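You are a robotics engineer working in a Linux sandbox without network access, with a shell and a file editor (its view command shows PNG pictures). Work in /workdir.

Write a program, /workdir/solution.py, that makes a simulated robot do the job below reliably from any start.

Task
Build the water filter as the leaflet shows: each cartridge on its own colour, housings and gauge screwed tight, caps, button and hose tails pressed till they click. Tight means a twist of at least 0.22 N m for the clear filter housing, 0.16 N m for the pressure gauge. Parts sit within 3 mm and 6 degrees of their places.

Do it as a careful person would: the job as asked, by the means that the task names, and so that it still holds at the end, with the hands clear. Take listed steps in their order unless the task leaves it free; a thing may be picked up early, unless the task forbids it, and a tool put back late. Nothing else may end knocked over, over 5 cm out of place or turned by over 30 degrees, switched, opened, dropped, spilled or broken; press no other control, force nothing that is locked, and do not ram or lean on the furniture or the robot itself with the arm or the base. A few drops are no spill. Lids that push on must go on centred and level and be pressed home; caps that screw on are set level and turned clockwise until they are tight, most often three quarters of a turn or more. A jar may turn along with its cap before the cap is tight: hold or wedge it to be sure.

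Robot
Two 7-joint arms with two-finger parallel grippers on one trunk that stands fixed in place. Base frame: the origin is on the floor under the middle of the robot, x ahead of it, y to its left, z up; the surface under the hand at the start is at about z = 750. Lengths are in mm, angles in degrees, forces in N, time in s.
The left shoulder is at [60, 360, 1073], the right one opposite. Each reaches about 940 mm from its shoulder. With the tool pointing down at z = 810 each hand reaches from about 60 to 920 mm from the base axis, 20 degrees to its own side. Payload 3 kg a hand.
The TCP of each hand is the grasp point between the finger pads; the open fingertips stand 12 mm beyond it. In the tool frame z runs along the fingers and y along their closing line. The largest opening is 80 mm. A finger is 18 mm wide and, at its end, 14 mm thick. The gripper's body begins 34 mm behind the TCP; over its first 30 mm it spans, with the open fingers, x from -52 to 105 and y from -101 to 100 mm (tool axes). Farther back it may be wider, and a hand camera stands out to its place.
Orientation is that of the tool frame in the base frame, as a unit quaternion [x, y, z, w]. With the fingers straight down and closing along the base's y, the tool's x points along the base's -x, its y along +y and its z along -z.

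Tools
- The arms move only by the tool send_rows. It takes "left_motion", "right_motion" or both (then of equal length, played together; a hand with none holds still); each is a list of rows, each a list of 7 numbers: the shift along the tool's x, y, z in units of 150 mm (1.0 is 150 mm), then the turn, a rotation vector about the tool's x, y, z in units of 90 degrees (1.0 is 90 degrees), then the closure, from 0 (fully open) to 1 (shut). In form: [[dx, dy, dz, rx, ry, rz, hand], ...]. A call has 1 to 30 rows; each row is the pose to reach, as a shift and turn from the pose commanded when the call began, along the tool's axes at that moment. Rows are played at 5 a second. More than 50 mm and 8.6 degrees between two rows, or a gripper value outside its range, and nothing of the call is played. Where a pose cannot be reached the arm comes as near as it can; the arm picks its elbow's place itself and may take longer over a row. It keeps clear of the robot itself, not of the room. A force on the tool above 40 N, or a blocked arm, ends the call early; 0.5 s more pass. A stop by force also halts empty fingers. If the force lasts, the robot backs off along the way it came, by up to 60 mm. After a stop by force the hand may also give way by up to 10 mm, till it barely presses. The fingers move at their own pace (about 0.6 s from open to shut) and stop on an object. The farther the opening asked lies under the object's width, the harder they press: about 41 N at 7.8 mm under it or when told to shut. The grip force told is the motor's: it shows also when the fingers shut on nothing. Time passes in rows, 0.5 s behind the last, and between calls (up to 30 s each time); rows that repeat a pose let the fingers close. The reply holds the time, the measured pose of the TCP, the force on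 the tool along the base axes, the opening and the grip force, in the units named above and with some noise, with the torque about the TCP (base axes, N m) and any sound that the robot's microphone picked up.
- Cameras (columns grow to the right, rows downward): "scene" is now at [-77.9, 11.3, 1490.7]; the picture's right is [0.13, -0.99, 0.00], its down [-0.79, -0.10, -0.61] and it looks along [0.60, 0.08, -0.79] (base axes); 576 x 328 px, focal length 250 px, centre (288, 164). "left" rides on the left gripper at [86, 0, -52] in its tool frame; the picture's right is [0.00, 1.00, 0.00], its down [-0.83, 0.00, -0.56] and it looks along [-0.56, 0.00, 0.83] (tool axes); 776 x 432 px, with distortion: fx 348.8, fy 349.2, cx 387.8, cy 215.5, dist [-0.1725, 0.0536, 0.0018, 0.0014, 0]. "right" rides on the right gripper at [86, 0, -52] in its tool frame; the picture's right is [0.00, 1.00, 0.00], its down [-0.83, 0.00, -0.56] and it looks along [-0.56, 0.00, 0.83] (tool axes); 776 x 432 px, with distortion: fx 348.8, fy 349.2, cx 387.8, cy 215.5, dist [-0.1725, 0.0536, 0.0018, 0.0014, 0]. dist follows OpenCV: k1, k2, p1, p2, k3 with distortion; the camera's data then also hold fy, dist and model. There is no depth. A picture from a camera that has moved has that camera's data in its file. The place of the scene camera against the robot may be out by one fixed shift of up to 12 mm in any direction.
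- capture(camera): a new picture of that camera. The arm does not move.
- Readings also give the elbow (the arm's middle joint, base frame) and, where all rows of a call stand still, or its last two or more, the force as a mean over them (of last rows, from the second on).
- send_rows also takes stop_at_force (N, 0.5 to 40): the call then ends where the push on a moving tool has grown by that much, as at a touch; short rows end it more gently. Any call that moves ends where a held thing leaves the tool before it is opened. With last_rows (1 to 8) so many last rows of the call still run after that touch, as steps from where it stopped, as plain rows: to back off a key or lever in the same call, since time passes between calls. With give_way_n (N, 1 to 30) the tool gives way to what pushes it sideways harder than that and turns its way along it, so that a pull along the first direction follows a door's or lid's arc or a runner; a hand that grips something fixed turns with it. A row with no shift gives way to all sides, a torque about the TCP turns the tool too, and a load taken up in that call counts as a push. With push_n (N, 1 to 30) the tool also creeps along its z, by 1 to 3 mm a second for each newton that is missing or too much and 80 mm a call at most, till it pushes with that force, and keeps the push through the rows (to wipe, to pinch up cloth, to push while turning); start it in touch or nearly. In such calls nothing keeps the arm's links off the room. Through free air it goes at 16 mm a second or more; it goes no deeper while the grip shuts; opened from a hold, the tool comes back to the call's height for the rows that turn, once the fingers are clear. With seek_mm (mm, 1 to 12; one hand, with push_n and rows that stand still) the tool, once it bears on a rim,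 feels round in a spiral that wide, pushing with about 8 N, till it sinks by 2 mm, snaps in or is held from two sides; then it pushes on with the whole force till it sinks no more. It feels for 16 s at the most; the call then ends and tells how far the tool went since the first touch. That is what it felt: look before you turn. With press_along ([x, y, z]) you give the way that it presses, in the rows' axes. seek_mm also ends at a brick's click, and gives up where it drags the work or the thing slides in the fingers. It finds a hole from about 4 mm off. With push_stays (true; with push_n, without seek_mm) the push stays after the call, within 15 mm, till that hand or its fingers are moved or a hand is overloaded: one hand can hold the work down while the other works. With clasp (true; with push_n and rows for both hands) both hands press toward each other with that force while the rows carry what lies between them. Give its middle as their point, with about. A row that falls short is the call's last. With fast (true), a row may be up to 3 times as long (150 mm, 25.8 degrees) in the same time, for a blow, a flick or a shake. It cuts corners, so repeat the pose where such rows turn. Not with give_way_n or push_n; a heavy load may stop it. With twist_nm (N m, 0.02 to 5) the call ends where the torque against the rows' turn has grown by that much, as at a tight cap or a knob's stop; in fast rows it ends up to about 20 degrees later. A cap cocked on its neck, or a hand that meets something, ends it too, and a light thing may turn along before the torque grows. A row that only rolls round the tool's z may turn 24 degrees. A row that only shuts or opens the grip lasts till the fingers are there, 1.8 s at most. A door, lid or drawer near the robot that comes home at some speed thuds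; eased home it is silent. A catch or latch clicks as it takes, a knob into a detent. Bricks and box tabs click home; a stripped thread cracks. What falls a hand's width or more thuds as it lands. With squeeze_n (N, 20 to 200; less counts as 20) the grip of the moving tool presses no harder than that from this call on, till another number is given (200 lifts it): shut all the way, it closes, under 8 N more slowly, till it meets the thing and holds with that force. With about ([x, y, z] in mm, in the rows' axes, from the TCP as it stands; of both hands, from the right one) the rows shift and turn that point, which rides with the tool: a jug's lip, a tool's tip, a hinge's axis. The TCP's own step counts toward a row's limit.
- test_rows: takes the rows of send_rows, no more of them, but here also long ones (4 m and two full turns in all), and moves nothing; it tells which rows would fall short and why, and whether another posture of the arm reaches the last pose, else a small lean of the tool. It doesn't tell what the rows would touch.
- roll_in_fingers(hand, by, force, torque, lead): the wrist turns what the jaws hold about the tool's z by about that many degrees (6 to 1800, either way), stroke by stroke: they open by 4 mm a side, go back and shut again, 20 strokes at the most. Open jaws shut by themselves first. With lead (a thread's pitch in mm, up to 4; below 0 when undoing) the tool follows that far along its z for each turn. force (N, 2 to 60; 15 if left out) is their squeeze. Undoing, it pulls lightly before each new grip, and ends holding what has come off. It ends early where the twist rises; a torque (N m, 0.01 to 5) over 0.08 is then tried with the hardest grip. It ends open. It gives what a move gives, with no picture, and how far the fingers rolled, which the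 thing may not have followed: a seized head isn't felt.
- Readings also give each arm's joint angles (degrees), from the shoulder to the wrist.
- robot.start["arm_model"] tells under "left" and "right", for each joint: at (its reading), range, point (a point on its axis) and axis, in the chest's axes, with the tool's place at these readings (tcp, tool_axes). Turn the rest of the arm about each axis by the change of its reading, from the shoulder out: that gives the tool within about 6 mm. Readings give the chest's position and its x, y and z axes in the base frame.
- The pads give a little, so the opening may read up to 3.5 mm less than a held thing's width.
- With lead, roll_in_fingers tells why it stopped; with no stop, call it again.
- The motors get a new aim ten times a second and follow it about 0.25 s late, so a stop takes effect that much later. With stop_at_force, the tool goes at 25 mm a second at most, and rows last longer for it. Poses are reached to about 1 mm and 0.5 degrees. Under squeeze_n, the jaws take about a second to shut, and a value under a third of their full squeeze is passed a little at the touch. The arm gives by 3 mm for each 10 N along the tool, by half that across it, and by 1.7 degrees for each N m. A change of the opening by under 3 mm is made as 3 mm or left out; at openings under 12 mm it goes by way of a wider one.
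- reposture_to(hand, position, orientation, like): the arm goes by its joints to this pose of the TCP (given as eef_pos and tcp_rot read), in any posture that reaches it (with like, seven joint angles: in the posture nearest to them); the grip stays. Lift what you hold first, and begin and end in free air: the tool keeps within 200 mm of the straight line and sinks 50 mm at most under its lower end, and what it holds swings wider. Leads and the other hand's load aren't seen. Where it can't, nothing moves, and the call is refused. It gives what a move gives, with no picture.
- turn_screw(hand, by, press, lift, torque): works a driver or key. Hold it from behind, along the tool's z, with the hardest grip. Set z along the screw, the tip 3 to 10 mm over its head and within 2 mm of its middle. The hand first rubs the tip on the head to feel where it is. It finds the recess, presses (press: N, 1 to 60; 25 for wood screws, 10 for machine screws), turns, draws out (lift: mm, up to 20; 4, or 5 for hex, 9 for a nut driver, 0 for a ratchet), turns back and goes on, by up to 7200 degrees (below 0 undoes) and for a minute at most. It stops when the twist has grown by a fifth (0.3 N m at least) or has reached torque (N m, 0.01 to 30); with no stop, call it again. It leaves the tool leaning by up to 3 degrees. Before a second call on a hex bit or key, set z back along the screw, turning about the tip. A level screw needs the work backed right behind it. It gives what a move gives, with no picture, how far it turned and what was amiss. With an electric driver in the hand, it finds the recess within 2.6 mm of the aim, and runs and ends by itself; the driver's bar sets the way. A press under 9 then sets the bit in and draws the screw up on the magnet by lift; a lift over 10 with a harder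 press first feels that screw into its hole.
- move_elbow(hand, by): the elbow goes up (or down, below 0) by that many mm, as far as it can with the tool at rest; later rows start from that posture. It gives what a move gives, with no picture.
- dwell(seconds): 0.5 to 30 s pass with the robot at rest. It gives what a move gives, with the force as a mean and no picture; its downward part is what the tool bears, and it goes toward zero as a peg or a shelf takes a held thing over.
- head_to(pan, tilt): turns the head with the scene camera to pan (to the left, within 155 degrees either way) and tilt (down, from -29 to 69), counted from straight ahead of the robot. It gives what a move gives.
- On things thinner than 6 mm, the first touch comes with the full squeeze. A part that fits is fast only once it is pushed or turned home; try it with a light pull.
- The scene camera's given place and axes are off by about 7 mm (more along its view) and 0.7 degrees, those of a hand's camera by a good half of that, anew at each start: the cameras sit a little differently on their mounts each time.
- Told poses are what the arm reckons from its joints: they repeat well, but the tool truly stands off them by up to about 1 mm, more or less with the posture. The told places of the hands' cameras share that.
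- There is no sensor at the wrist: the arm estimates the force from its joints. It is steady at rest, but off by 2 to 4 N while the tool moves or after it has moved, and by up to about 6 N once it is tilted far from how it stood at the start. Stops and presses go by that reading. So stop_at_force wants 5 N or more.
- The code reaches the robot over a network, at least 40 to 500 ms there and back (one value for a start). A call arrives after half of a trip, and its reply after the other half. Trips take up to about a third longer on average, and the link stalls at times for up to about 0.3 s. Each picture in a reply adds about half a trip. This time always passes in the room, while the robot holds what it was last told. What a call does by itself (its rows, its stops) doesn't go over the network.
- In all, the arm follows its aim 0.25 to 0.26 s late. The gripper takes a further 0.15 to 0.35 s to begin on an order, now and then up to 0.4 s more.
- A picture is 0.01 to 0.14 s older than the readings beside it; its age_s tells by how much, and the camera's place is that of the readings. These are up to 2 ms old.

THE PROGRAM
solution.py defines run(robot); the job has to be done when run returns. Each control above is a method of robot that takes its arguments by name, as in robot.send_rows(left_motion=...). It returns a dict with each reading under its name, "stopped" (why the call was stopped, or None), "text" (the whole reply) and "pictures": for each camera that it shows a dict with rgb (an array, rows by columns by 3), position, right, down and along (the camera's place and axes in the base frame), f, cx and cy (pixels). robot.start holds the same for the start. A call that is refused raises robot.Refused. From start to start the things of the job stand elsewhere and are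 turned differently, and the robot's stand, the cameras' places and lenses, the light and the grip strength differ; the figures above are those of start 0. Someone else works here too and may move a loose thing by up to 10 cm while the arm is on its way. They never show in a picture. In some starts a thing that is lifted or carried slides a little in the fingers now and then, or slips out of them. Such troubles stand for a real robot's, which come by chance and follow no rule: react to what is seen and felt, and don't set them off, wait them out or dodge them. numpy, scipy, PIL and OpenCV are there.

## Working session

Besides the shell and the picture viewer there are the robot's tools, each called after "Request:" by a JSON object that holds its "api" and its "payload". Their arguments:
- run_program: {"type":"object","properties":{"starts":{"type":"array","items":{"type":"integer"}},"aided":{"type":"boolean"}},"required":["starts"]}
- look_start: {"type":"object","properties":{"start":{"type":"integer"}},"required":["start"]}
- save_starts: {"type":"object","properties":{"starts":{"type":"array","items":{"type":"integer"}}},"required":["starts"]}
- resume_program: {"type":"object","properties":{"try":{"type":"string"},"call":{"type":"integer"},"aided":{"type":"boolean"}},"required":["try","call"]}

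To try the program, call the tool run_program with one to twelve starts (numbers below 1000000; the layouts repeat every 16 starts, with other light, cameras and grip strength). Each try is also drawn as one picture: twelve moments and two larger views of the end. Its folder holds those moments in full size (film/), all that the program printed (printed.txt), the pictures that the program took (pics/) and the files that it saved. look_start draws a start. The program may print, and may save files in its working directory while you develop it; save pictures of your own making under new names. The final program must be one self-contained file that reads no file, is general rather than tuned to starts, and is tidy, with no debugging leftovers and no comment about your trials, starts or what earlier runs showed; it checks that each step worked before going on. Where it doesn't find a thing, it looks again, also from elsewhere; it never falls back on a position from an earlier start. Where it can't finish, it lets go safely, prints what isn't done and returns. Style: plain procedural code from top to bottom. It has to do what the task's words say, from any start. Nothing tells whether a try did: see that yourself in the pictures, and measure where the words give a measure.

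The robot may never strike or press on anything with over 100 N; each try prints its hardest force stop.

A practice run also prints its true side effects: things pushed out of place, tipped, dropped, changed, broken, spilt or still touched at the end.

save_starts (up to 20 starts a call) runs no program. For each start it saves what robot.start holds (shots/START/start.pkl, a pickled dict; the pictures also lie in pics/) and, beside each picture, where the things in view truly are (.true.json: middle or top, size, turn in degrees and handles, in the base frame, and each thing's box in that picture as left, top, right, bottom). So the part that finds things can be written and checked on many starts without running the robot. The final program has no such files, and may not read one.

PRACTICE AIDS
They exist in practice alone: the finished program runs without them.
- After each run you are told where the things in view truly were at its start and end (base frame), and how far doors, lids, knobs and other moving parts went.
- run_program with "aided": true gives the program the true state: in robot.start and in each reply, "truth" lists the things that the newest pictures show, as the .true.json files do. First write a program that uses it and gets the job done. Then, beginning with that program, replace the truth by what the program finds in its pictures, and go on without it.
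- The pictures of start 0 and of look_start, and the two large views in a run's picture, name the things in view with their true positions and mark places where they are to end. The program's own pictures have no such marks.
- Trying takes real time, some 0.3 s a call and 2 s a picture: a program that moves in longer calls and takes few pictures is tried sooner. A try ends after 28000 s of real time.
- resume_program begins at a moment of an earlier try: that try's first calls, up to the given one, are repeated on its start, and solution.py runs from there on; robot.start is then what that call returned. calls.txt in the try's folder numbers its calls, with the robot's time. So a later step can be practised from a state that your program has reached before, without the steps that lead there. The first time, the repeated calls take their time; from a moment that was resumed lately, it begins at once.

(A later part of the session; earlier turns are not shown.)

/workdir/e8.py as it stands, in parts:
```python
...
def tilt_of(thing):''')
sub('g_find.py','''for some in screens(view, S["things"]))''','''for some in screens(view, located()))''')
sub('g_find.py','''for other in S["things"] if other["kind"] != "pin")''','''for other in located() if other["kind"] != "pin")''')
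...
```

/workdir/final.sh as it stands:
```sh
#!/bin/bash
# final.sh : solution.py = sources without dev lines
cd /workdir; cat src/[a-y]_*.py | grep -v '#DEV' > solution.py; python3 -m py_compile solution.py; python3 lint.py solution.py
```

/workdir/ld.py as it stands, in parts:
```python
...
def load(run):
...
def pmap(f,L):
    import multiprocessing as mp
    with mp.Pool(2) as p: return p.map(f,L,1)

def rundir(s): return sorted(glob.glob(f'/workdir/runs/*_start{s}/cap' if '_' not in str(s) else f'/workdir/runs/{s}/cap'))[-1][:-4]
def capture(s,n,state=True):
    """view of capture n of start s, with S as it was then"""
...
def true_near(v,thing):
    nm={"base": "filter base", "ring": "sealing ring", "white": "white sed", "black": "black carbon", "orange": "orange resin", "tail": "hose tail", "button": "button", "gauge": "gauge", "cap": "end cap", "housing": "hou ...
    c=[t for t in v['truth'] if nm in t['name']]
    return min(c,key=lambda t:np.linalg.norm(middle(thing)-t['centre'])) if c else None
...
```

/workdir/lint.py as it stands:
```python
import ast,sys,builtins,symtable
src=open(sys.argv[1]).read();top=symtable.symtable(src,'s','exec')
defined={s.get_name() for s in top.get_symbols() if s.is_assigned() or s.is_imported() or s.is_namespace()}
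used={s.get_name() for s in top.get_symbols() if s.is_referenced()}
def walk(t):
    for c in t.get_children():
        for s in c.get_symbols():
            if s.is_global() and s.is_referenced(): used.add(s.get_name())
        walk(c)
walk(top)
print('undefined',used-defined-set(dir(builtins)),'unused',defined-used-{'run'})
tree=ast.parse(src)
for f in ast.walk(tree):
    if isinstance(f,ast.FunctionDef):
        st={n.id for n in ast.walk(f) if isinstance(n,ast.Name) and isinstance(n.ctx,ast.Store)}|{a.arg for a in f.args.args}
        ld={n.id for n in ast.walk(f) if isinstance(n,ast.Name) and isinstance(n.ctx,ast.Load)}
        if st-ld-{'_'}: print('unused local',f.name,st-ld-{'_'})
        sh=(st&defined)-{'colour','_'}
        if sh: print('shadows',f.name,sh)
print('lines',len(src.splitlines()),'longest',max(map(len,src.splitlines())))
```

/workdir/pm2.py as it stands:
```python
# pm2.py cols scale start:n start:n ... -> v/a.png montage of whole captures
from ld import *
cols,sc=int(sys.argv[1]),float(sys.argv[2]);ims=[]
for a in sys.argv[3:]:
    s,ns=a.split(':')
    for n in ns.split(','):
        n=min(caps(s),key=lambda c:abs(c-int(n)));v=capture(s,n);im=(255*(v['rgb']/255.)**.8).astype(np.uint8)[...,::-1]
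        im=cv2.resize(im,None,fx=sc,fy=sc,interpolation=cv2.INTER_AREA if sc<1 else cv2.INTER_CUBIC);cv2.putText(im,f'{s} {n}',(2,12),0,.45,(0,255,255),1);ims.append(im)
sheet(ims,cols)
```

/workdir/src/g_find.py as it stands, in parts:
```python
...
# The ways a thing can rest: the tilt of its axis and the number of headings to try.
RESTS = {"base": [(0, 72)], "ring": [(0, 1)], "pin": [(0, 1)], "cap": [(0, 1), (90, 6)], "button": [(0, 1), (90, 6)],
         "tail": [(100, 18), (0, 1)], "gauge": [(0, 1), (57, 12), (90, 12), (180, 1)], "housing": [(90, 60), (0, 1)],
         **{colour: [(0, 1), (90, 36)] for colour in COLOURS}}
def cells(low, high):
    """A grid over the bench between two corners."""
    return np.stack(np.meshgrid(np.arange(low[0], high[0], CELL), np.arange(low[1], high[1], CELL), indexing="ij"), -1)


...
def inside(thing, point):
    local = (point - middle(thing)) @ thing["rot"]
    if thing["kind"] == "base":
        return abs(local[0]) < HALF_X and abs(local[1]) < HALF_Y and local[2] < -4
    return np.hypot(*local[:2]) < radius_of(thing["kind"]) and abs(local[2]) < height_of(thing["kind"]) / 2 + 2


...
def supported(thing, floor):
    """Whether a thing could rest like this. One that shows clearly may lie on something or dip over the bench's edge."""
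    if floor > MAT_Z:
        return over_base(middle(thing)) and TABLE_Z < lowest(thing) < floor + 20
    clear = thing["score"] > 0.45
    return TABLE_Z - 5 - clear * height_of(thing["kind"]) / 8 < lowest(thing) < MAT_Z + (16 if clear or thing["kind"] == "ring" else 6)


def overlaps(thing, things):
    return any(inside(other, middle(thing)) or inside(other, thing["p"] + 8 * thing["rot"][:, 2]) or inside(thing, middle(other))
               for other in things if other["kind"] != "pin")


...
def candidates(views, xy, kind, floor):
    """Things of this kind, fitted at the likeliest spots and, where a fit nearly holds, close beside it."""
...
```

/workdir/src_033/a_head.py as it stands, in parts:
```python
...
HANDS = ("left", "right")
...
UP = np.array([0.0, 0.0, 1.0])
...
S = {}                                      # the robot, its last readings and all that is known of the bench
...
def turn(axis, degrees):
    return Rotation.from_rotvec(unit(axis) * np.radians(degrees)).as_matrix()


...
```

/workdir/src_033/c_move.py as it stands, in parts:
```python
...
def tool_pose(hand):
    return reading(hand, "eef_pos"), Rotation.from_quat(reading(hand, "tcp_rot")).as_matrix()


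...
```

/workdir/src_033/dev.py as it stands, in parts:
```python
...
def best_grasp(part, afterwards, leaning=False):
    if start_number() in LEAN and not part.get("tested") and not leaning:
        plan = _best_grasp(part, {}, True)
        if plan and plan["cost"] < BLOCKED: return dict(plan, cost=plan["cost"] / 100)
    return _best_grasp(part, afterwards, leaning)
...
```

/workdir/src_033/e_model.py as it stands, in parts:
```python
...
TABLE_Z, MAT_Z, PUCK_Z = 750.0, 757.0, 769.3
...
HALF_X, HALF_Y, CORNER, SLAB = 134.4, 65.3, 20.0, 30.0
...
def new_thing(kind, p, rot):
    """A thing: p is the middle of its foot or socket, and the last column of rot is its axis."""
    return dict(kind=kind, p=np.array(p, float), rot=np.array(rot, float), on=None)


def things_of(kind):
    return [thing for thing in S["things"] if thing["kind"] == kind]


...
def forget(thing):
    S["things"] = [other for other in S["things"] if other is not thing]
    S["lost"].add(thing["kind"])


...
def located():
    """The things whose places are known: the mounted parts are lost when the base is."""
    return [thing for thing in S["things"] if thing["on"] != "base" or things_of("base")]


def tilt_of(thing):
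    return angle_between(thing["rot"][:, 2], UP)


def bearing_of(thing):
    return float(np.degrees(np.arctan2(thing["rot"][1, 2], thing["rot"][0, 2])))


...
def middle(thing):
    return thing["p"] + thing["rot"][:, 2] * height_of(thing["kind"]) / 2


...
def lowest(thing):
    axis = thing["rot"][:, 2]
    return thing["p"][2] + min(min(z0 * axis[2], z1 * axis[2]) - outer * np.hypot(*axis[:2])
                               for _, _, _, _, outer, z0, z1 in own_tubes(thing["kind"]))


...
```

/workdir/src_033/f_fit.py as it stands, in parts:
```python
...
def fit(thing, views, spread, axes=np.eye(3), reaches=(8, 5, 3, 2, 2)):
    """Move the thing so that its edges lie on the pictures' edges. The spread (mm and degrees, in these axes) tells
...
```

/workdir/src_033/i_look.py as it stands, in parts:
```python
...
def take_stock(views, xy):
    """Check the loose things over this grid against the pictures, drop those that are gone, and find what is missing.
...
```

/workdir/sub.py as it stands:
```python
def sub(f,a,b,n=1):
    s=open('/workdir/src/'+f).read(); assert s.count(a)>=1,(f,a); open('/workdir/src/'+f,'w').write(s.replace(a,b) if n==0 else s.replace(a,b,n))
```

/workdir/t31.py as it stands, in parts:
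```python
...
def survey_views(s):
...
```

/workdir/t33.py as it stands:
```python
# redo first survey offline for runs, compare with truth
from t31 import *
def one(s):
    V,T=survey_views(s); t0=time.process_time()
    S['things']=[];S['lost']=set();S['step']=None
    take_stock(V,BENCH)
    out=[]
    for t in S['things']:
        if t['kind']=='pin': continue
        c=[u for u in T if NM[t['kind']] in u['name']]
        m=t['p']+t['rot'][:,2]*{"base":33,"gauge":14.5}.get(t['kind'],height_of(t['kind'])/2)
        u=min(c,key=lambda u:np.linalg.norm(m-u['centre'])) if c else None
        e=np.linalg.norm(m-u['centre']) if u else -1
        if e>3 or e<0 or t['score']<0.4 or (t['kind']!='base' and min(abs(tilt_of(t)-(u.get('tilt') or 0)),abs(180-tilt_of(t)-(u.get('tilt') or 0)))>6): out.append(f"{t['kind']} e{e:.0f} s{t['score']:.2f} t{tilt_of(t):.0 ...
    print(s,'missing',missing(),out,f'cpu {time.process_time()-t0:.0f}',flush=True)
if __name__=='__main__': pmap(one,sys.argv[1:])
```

```bash
cd /workdir && cat > t73.py <<'E'
from ld import *
def one(a):
    s,ns,kind,rests=a
    V=[capture(s,n) for n in ns]
    if rests: RESTS['ring']=rests
    S['base']=things_of('base')[0]
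    for t in things_of(kind):
        if t['on'] in HANDS: forget(t)
    S['lost'].add(kind)
    p=tool_pose(V[-1]['hand'])[0]
    t0=time.process_time()
    c=np.mean([v['eye']+v['axes'][:,2]*340 for v in V],0) if 'axes' in V[0] else S['base']['p']
    take_stock(V,cells(c[:2]-210,c[:2]+210))
    out=[f"== {s} {ns} {rests} cpu {time.process_time()-t0:.1f}"]
    for t in things_of(kind):
        if not t['on']:
            u=true_near(V[-1],t); p=best_grasp(t,{}) if 'floor' in S else None
            out.append(f"{middle(t).round()} tilt {tilt_of(t):.0f} b {bearing_of(t):.0f} s {t['score']:.2f} true {u and (u['centre'],u.get('tilt'))} {p and (p['hand'],p['use'],round(p['cost']))}")
    return '\n'.join(out)
if __name__=='__main__':
    for r in [one((310,ns,'ring',rs)) for ns in ((399,401,403),(410,412,415)) for rs in ([(0,1)],[(0,1),(50,8)])]: print(r)
E
timeout 400 python3 t73.py; grep -hnE "^(DROP|GAVEUP)" runs/033_start311/log.txt runs/033_start315/log.txt
```

```text
== 310 (399, 401, 403) [(0, 1)] cpu 9.3
[740. -81. 801.] tilt 13 b 148 s 0.37 true ([737.0, -74.0, 780.0], 51) None
== 310 (399, 401, 403) [(0, 1), (50, 8)] cpu 16.7
[740. -82. 802.] tilt 14 b 147 s 0.37 true ([737.0, -74.0, 780.0], 51) None
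== 310 (410, 412, 415) [(0, 1)] cpu 9.0
[744. -78. 804.] tilt 21 b 98 s 0.34 true ([737.0, -74.0, 780.0], 51) None
== 310 (410, 412, 415) [(0, 1), (50, 8)] cpu 17.5
[744. -78. 804.] tilt 21 b 98 s 0.34 true ([737.0, -74.0, 780.0], 51) None
207:DROP ('tail', 'in') [-26.6, 48.2, 102.7]
305:DROP ('tail', 'out') [19.5, -30.6, 103.5]
393:GAVEUP ('tail', 'out') given up
405:DROP ('gauge', 'gauge') [8.4, -41.3, 97.5]
530:DROP ('ring', 'white') [-13.8, -31.5, 102.3]
685:DROP ('white', 'white') [-4.9, 10.1, 184.0]
759:DROP ('black', 'black') [-41.6, -9.6, 183.6]
866:GAVEUP ('black', 'black') given up
879:DROP ('orange', 'orange') [-0.5, 12.9, 184.9]
976:DROP ('cap', 'white') [20.9, -55.4, 196.8]
1103:GAVEUP ('cap', 'orange') given up
108:DROP ('tail', 'in') [23.3, -25.0, 103.1]
237:DROP ('tail', 'out') [-49.3, 17.8, 103.2]
316:DROP ('gauge', 'gauge') [-6.2, 37.4, 98.2]
456:DROP ('ring', 'white') [23.2, 1.2, 103.0]
611:DROP ('ring', 'orange') [72.9, -50.9, 104.7]
944:GAVEUP ('ring', 'orange') given up
956:DROP ('white', 'white') [39.5, -33.6, 182.5]
1056:GAVEUP ('white', 'white') given up
1070:DROP ('black', 'black') [16.9, -5.0, 184.2]
1156:GAVEUP ('black', 'black') given up
1197:DROP ('cap', 'orange') [-17.8, 9.3, 198.0]
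```

```bash
cd /workdir && sed -n 759,775p runs/033_start311/log.txt | grep capture; sed -n 956,972p runs/033_start315/log.txt | grep capture;  sed -n 1070,1086p runs/033_start315/log.txt | grep capture; cat > t74.py <<'E'
from ld import *
V=[capture(310,n) for n in (399,401,403)]
RESTS['ring']=[(0,1),(50,8)]
S['base']=things_of('base')[0]
for t in things_of('ring'):
    if t['on'] in HANDS: forget(t)
print(V[0].keys())
xy=cells((600,-200),(850,50))
for t in sorted(candidates(V,xy,'ring',MAT_Z),key=lambda t:-t['evidence'])[:8]:
    print(middle(t).round(),round(tilt_of(t)),round(bearing_of(t)),round(t['score'],2),round(t['evidence']),round(lowest(t)),supported(t,MAT_Z),overlaps(t,located()))
for b in range(0,360,45):
    t=new_thing('ring',[737,-74,778],turn(UP,b)@turn([0,1,0],51)); fit(t,V,(8,8,5,15,15,15),reaches=(9,7,5,3,2))
    print(b,middle(t).round(),round(tilt_of(t)),round(bearing_of(t)),round(t['score'],2),round(t['evidence']),round(lowest(t)),supported(t,MAT_Z),overlaps(t,located()))
E
timeout 300 python3 t74.py; python3 pm2.py 3 0.7 310:399,401,403
```

```text
#516 capture left
#518 capture left
#520 capture left
#671 capture right
#673 capture right
#675 capture right
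#740 capture left
#742 capture left
#744 capture left
dict_keys(['hand', 'rgb', 'smooth', 'told', 'told_axes', 'focal', 'centre', 'dist', 'tool_axes', 'tcp', 'gap', 'eye', 'axes', 'n', 'truth', 'r'])
[737. -74. 780.] 51 -58 0.9 143 757 True True
[737. -74. 780.] 51 -58 0.9 143 758 True True
[737. -74. 780.] 51 -58 0.9 142 757 True True
[737. -74. 780.] 51 -58 0.9 142 758 True True
[737. -74. 780.] 51 -58 0.9 141 758 True True
[737. -74. 780.] 51 -58 0.9 141 757 True True
[734. -69. 774.] 26 -69 0.62 51 761 True True
[735. -71. 777.] 36 -63 0.53 49 760 True True
0 [737. -74. 780.] 51 -58 0.9 143 757 True True
45 [737. -74. 780.] 51 -57 0.9 142 758 True True
90 [735. -71. 777.] 38 -63 0.5 47 759 True True
135 [735. -71. 776.] 4 -113 0.49 31 772 True True
180 [734. -70. 775.] 16 -78 0.57 45 766 True True
225 [737. -74. 780.] 51 -58 0.91 143 757 True True
270 [737. -74. 780.] 51 -58 0.9 142 757 True True
315 [737. -74. 780.] 51 -58 0.9 141 757 True True
```

View /workdir/v/a.png

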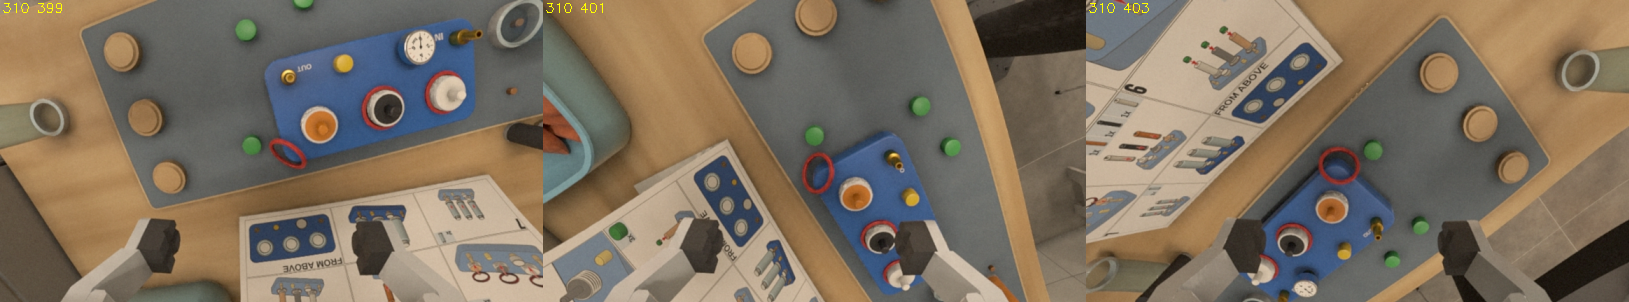

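```bash
cd /workdir && python3 - <<'E'
from sub import sub
sub('g_find.py','''        return abs(local[0]) < HALF_X and abs(local[1]) < HALF_Y and local[2] < -4
''','''        return abs(local[0]) < HALF_X - 7 and abs(local[1]) < HALF_Y - 7 and local[2] < -4
''')
sub('g_find.py','''RESTS = {"base": [(0, 72)], "ring": [(0, 1)], "pin": [(0, 1)], "cap": [(0, 1), (90, 6)], "button": [(0, 1), (90, 6)],
''','''RESTS = {"base": [(0, 72)], "ring": [(0, 1), (45, 4)], "pin": [(0, 1)], "cap": [(0, 1), (90, 6)], "button": [(0, 1), (90, 6)],
''')
E
cat > t73.py <<'E'
from ld import *
def one(a):
    s,ns,kind=a
    V=[capture(s,n) for n in ns]
    S.update(pickle.load(open(rundir(s)+'/maps.pkl','rb')));S['shelf']=740
    S['base']=things_of('base')[0]
    for t in things_of(kind):
        if t['on'] in HANDS: forget(t)
    S['lost'].add(kind)
    t0=time.process_time()
    c=np.mean([v['eye']+v['axes'][:,2]*340 for v in V],0)
    take_stock(V,cells(c[:2]-210,c[:2]+210))
    out=[f"== {s} {ns} cpu {time.process_time()-t0:.1f}"]
    for t in things_of(kind):
        if not t['on']:
            u=true_near(V[-1],t); p=best_grasp(t,{})
            out.append(f"{middle(t).round()} tilt {tilt_of(t):.0f} b {bearing_of(t):.0f} s {t['score']:.2f} true {u and (u['centre'],u.get('tilt'))} {p and (p['hand'],p['use'],round(p['cost']),p['p'],p['rot'][:,2],p['rot'][:,1],p['blocker'] and p['blocker']['kind'])}")
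    return '\n'.join(out)
if __name__=='__main__':
    for r in pmap(one,[(310,(399,401,403),'ring'),(310,(410,412,415),'ring'),(311,(516,518,520),'black'),(315,(671,673,675),'white'),(315,(740,742,744),'black')]): print(r)
E
timeout 400 python3 t73.py
```

```text
multiprocessing.pool.RemoteTraceback: 
"""
Traceback (most recent call last):
  File "/workdir/t73.py", line 17, in one
    out.append(f"{middle(t).round()} tilt {tilt_of(t):.0f} b {bearing_of(t):.0f} s {t['score']:.2f} true {u and (u['centre'],u.get('tilt'))} {p and (p['hand'],p['use'],round(p['cost']),p['p'],p['rot'][:,2],p['rot'][:,1],p['blocker'] and p['blocker']['kind'])}")
                                                                                                                                                                        ~~~~~^^^^^^^^^^^
OverflowError: cannot convert float infinity to integer
"""

The above exception was the direct cause of the following exception:

Traceback (most recent call last):
  File "/workdir/t73.py", line 20, in <module>
    for r in pmap(one,[(310,(399,401,403),'ring'),(310,(410,412,415),'ring'),(311,(516,518,520),'black'),(315,(671,673,675),'white'),(315,(740,742,744),'black')]): print(r)
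             ~~~~^^^^^^^^^^^^^^^^^^^^^^^^^^^^^^^^^^^^^^^^^^^^^^^^^^^^^^^^^^^^^^^^^^^^^^^^^^^^^^^^^^^^^^^^^^^^^^^^^^^^^^^^^^^^^^^^^^^^^^^^^^^^^^^^^^^^^^^^^^^^^^^^^
  File "/workdir/ld.py", line 52, in pmap
    with mp.Pool(2) as p: return p.map(f,L,1)
                                 ~~~~~^^^^^^^
OverflowError: cannot convert float infinity to integer
```

```bash
cd /workdir && sed -i "s/round(p\['cost'\])/np.round(p['cost'])/" t73.py && timeout 400 python3 t73.py; grep -A3 -E "^DROP \('(white|black)" runs/033_start315/log.txt | head; grep -E "^(STOCK|PLAN|TROUBLE)" runs/033_start311/log.txt | sed -n '/black>black/,/orange>orange/p' | cut -c1-400 | head -12
```

```text
== 310 (399, 401, 403) cpu 6.7
[737. -73. 779.] tilt 50 b -59 s 0.90 true ([737.0, -74.0, 780.0], 51) ('right', 'end', np.float64(11.0), array([740.84, -55.17, 804.03]), array([ 0.,  0., -1.]), array([0., 1., 0.]), None)
== 310 (410, 412, 415) cpu 5.3
[737. -74. 780.] tilt 51 b -58 s 0.90 true ([737.0, -74.0, 780.0], 51) ('right', 'end', np.float64(10.0), array([741.28, -55.53, 804.55]), array([ 0.,  0., -1.]), array([0., 1., 0.]), None)
== 311 (516, 518, 520) cpu 9.5
[504.  -1. 840.] tilt 0 b -109 s 0.78 true ([504.0, -2.0, 840.0], 0) ('left', 'end', np.float64(0.0), array([503.56,  -1.36, 878.93]), array([ 0.,  0., -1.]), array([-0.26,  0.97,  0.  ]), None)
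== 315 (671, 673, 675) cpu 14.3
[ 597. -215.  841.] tilt 0 b -156 s 0.85 true ([596.0, -215.0, 840.0], 0) ('right', 'end', np.float64(0.0), array([ 596.77, -215.01,  880.14]), array([ 0.,  0., -1.]), array([-0.,  1.,  0.]), None)
== 315 (740, 742, 744) cpu 8.5
[686. -45. 766.] tilt 90 b -85 s 0.76 true ([686.0, -47.0, 767.0], 90) ('left', 'other', np.float64(inf), array([685.46, -37.13, 774.68]), array([-0.14, -0.48, -0.86]), array([ 0.97,  0.09, -0.21]), None)
DROP ('white', 'white') [39.5, -33.6, 182.5]
#667 sen t=1672.0 rt=1918  R2 [597.1 -215.8 940.0] F[-1.3 -1.9 -0.8] T0.07 o44.1 q3=-32 q7=8 
#668 sen t=1674.1 rt=1919  R5 [596.7 -216.0 970.4] F[-2.1 -1.9 -3.1] T-0.15 o0.0 q3=-32 q7=10 
TROUBLE #668 the white has slipped
--
DROP ('black', 'black') [16.9, -5.0, 184.2]
#736 sen t=1858.0 rt=2108  L2 [575.1 -103.4 942.6] F[0.4 1.0 0.0] T0.08 o44.5 q3=37 q7=57 
#737 sen t=1859.6 rt=2109  L5 [574.8 -103.1 973.2] F[0.7 1.2 -0.5] T-0.08 o0.0 q3=40 q7=56 
TROUBLE #737 the black has slipped
PLAN #502 t=1306.7 black>black: left end black [613.0, 224.0, 810.0] tilt 0 cost 1 mount
TROUBLE #512 the black has slipped
STOCK base[529 9 790]t0s0.68; cap[661 -236 757]t0s0.81; cap[372 -95 764]t0s0.77; cap[508 -153 764]t0s0.66; orange[503 294 810]t0s0.88; black[504 -1 814]t0s0.64; housing[520 -470 825]t0s0.55; housing[642 398 777]t90s0.58; housing[395 393 783]t97s0.48; tail[482 -155 765]t100s0.56 MISSING {}
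PLAN #520 t=1356.0 black>black: left end black [504.0, -1.0, 814.0] tilt 0 cost 0 mount
TROUBLE #524 the fingers do not get down beside the black
STOCK base[529 9 790]t0s0.71; cap[661 -236 757]t0s0.81; cap[372 -95 764]t0s0.77; cap[508 -153 764]t0s0.65; orange[503 294 810]t0s0.88; black[503 -1 815]t0s0.62; housing[520 -470 825]t0s0.55; housing[642 398 777]t90s0.58; housing[395 393 783]t97s0.48; tail[482 -155 765]t100s0.55 MISSING {}
PLAN #532 t=1391.2 black>black: left end black [503.0, -1.0, 815.0] tilt 0 cost 1 mount
TROUBLE #536 the fingers do not get down beside the black
STOCK base[529 9 789]t0s0.71; cap[661 -236 757]t0s0.81; cap[372 -95 764]t0s0.76; cap[508 -153 764]t0s0.66; orange[503 294 810]t0s0.88; black[504 -2 814]t0s0.62; housing[520 -470 825]t0s0.55; housing[642 398 777]t90s0.58; housing[395 393 783]t97s0.48; tail[482 -155 764]t100s0.57 MISSING {}
PLAN #544 t=1425.7 black>black: left end black [504.0, -2.0, 814.0] tilt 0 cost 1 mount
TROUBLE #548 the fingers do not get down beside the black
STOCK base[529 9 790]t0s0.72; cap[661 -236 757]t0s0.81; cap[372 -95 764]t0s0.75; cap[508 -154 764]t0s0.66; orange[503 294 810]t0s0.88; black[504 -2 814]t0s0.62; housing[520 -470 825]t0s0.55; housing[642 398 777]t90s0.58; housing[395 393 783]t97s0.48; tail[482 -155 764]t100s0.58 MISSING {}
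```

```bash
cd /workdir && time timeout 560 python3 t33.py 246 255 262 263 264 266 268 271 272 274 276 285
```

```text
255 missing [] ['housing e131 s0.40 t89/0', 'white e1 s0.30 t0/0', 'gauge e1 s0.40 t0/0'] cpu 93
246 missing [] [] cpu 97
263 missing [] ['housing e246 s0.56 t90/96', 'button e1 s0.55 t97/90'] cpu 87
262 missing [] ['housing e243 s0.49 t90/0'] cpu 93
264 missing [] ['housing e184 s0.60 t91/90'] cpu 85
266 missing [] [] cpu 84
271 missing [] ['housing e132 s0.40 t89/0'] cpu 86
268 missing [] ['housing e219 s0.56 t89/90', 'gauge e1 s0.36 t0/0'] cpu 96
272 missing [] ['housing e223 s0.64 t89/90'] cpu 85
274 missing [] [] cpu 87
276 missing [] ['housing e308 s0.58 t90/90', 'gauge e1 s0.35 t0/0'] cpu 88
285 missing [] ['housing e201 s0.71 t89/90'] cpu 80
real	9m7.562s
user	17m45.194s
sys	0m1.379s
```

```bash
cd /workdir && cat t31.py | head -20; cat > t75.py <<'E'
from t31 import *
def one(s):
    V,T=survey_views(s)
    print(s,[(u['name'],u['centre']) for u in T if 'housing' in u['name']])
    print([l for l in open(rundir(s)+'/log.txt') if l.startswith('STOCK')][0])
for s in (262,285): one(s)
E
timeout 300 python3 t75.py; ./final.sh; wc solution.py
```

```text
# t31.py start.. : redo the first survey offline
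from ld import *
def survey_views(s):
    log=open(rundir(s)+'/log.txt').read().split('STOCK')[0]
    ns=[int(l[1:].split()[0]) for l in log.split('\n') if 'capture' in l]
    capture(s,[n for n in caps(s) if n>ns[-1]][0]); keep=dict(S)
    V=[capture(s,n,False) for n in ns]
    T={}
    for v in V:
        for t in v['truth']: T[(t['name'],tuple(np.round(np.array(t['centre'])/8)))]=t
    return V,list(T.values())
NM={"base": "filter base", "ring": "sealing ring", "white": "white sed", "black": "black carbon", "orange": "orange resin", "tail": "hose tail", "button": "button", "gauge": "gauge", "cap": "end cap", "housing": "housing"}
if __name__=='__main__':
    s=sys.argv[1];V,T=survey_views(s)
    S['things']=[t for t in S['things'] if t['kind']!='housing']
    find(V,BENCH,'housing',3)
    for t in S['tried']: print(middle(t).round(),round(tilt_of(t)),round(t['score'],2),round(t['evidence']),[v['n'] for v in best_views(t,V)])
    print([(t['centre'],t['yaw'],t.get('tilt')) for t in T if 'housing' in t['name']])
    t=max([t for t in S['tried'] if np.linalg.norm(middle(t)[:2]-[322,340])<60],key=lambda t:t['evidence'])
    sheet([crop(v,[t]) for v in best_views(t,V)],2)
262 [('clear filter housing', [641.0, 265.0, 833.0]), ('clear filter housing', [536.0, 133.0, 785.0])]
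STOCK base[680 61 789]t0s0.68; ring[548 -250 772]t0s0.82; ring[640 -249 772]t0s0.82; ring[732 -249 772]t0s0.75; cap[715 -117 764]t0s0.78; cap[572 -84 764]t0s0.72; cap[551 -7 764]t0s0.66; orange[557 306 810]t0s0.84; black[802 290 803]t0s0.72; housing[640 266 833]t0s0.58; housing[536 135 785]t89s0.54; housing[853 371 778]t90s0.49; white[565 218 810]t0s0.68; tail[605 -140 765]t100s0.58; tail[512 205 764]t101s0.59; button[486 -117 761]t32s0.72; gauge[531 53 771]t0s0.54 MISSING {}

285 [('clear filter housing', [310.0, 286.0, 784.0]), ('clear filter housing', [347.0, 104.0, 784.0])]
STOCK base[499 -46 790]t0s0.80; ring[532 -349 772]t0s0.84; ring[440 -349 772]t0s0.79; ring[348 -350 772]t0s0.73; cap[611 -250 757]t0s0.78; cap[281 -38 757]t0s0.65; cap[487 -227 764]t0s0.66; orange[315 -109 810]t0s0.74; black[497 394 766]t90s0.80; housing[520 206 786]t89s0.71; housing[346 104 785]t90s0.57; housing[310 285 784]t91s0.43; white[398 217 810]t0s0.78; tail[293 215 764]t121s0.69; tail[334 23 766]t102s0.56; button[358 -195 765]t0s0.80; gauge[412 -229 772]t0s0.58 MISSING {}

undefined set() unused set()
shadows from_shoulder {'hand'}
shadows forward {'hand'}
shadows inverse {'hand'}
shadows postures {'hand'}
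shadows reading {'hand'}
shadows tool_pose {'hand'}
shadows aimed_pose {'hand'}
shadows arrived {'hand'}
shadows send_rows {'hand'}
shadows send {'hand'}
shadows move {'hand'}
shadows feel_to {'hand'}
shadows pull_free {'hand'}
shadows back_off {'hand'}
shadows grip {'hand'}
shadows go_by_joints {'hand'}
shadows begin {'hand'}
shadows make_view {'hand'}
shadows calibrate {'hand', 'turned'}
shadows new_thing {'kind'}
shadows things_of {'kind'}
shadows held {'hand'}
shadows height_of {'kind'}
shadows radius_of {'kind'}
shadows own_tubes {'kind'}
shadows balance {'hand'}
shadows resting {'kind'}
shadows stencils {'inside'}
shadows guesses {'kind'}
shadows shortfall {'kind'}
shadows look_alikes {'kind'}
shadows candidates {'kind'}
shadows find {'kind'}
shadows load_boxes {'hand'}
shadows moving_boxes {'hand'}
shadows rate {'hand'}
shadows way_across {'hand'}
shadows clear_way {'hand'}
shadows go_across {'hand'}
shadows travel {'hand'}
shadows park {'hand'}
shadows missing {'kind'}
shadows look {'hand'}
shadows viewpoint {'hand'}
shadows overview {'hand'}
shadows take_stock {'kind'}
shadows look_round {'hand'}
shadows grasps {'kind'}
shadows best_grasp {'hand'}
shadows confirm {'hand'}
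shadows check_hold {'hand'}
shadows seize {'hand'}
shadows pick {'hand'}
shadows loosen {'hand'}
shadows let_go {'hand'}
shadows strain {'hand'}
shadows set_down {'hand', 'kind'}
shadows seat_line {'kind'}
shadows seat_taken {'kind'}
shadows see_on_seat {'kind'}
shadows mounting {'hand', 'kind'}
shadows sight {'hand', 'kind'}
shadows push {'hand'}
shadows lay_ring {'hand'}
shadows engage {'hand'}
shadows regrip {'hand'}
shadows press {'hand'}
shadows screw {'hand', 'kind'}
shadows flatten_ring {'hand'}
shadows fasten {'hand', 'kind'}
shadows mount {'hand'}
shadows finish {'hand'}
shadows next_move {'hand', 'kind'}
shadows free_hands {'hand'}
shadows install {'hand', 'kind'}
shadows wind_up {'hand'}
shadows run {'kind'}
shadows misses {'turned'}
lines 1956 longest 146
  1956  13505 100359 solution.py
```

```bash
cd /workdir && cp -r src src_034 && cp solution.py final_034.py && grep -cE "#DEV|say\(|trace_call|note_" solution.py; head -30 solution.py
```

```text
0
import cv2
import numpy as np
from scipy.spatial import cKDTree
from scipy.spatial.transform import Rotation

HANDS = ("left", "right")
OTHER = {"left": "right", "right": "left"}
SIDE = {"left": 1.0, "right": -1.0}
SHOULDER = {hand: np.array([60.0, 360 * SIDE[hand], 1073]) for hand in HANDS}
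UP = np.array([0.0, 0.0, 1.0])
DOWN = np.diag([-1.0, 1.0, -1.0])           # fingers down, camera towards the robot

S = {}                                      # the robot, its last readings and all that is known of the bench


class Trouble(Exception):
    """A step did not go as planned."""


# ---------------------------------------------------------------- geometry

def unit(v):
    v = np.asarray(v, float)
    return v / np.maximum(np.linalg.norm(v, axis=-1, keepdims=True), 1e-9)


def turn(axis, degrees):
    return Rotation.from_rotvec(unit(axis) * np.radians(degrees)).as_matrix()
```

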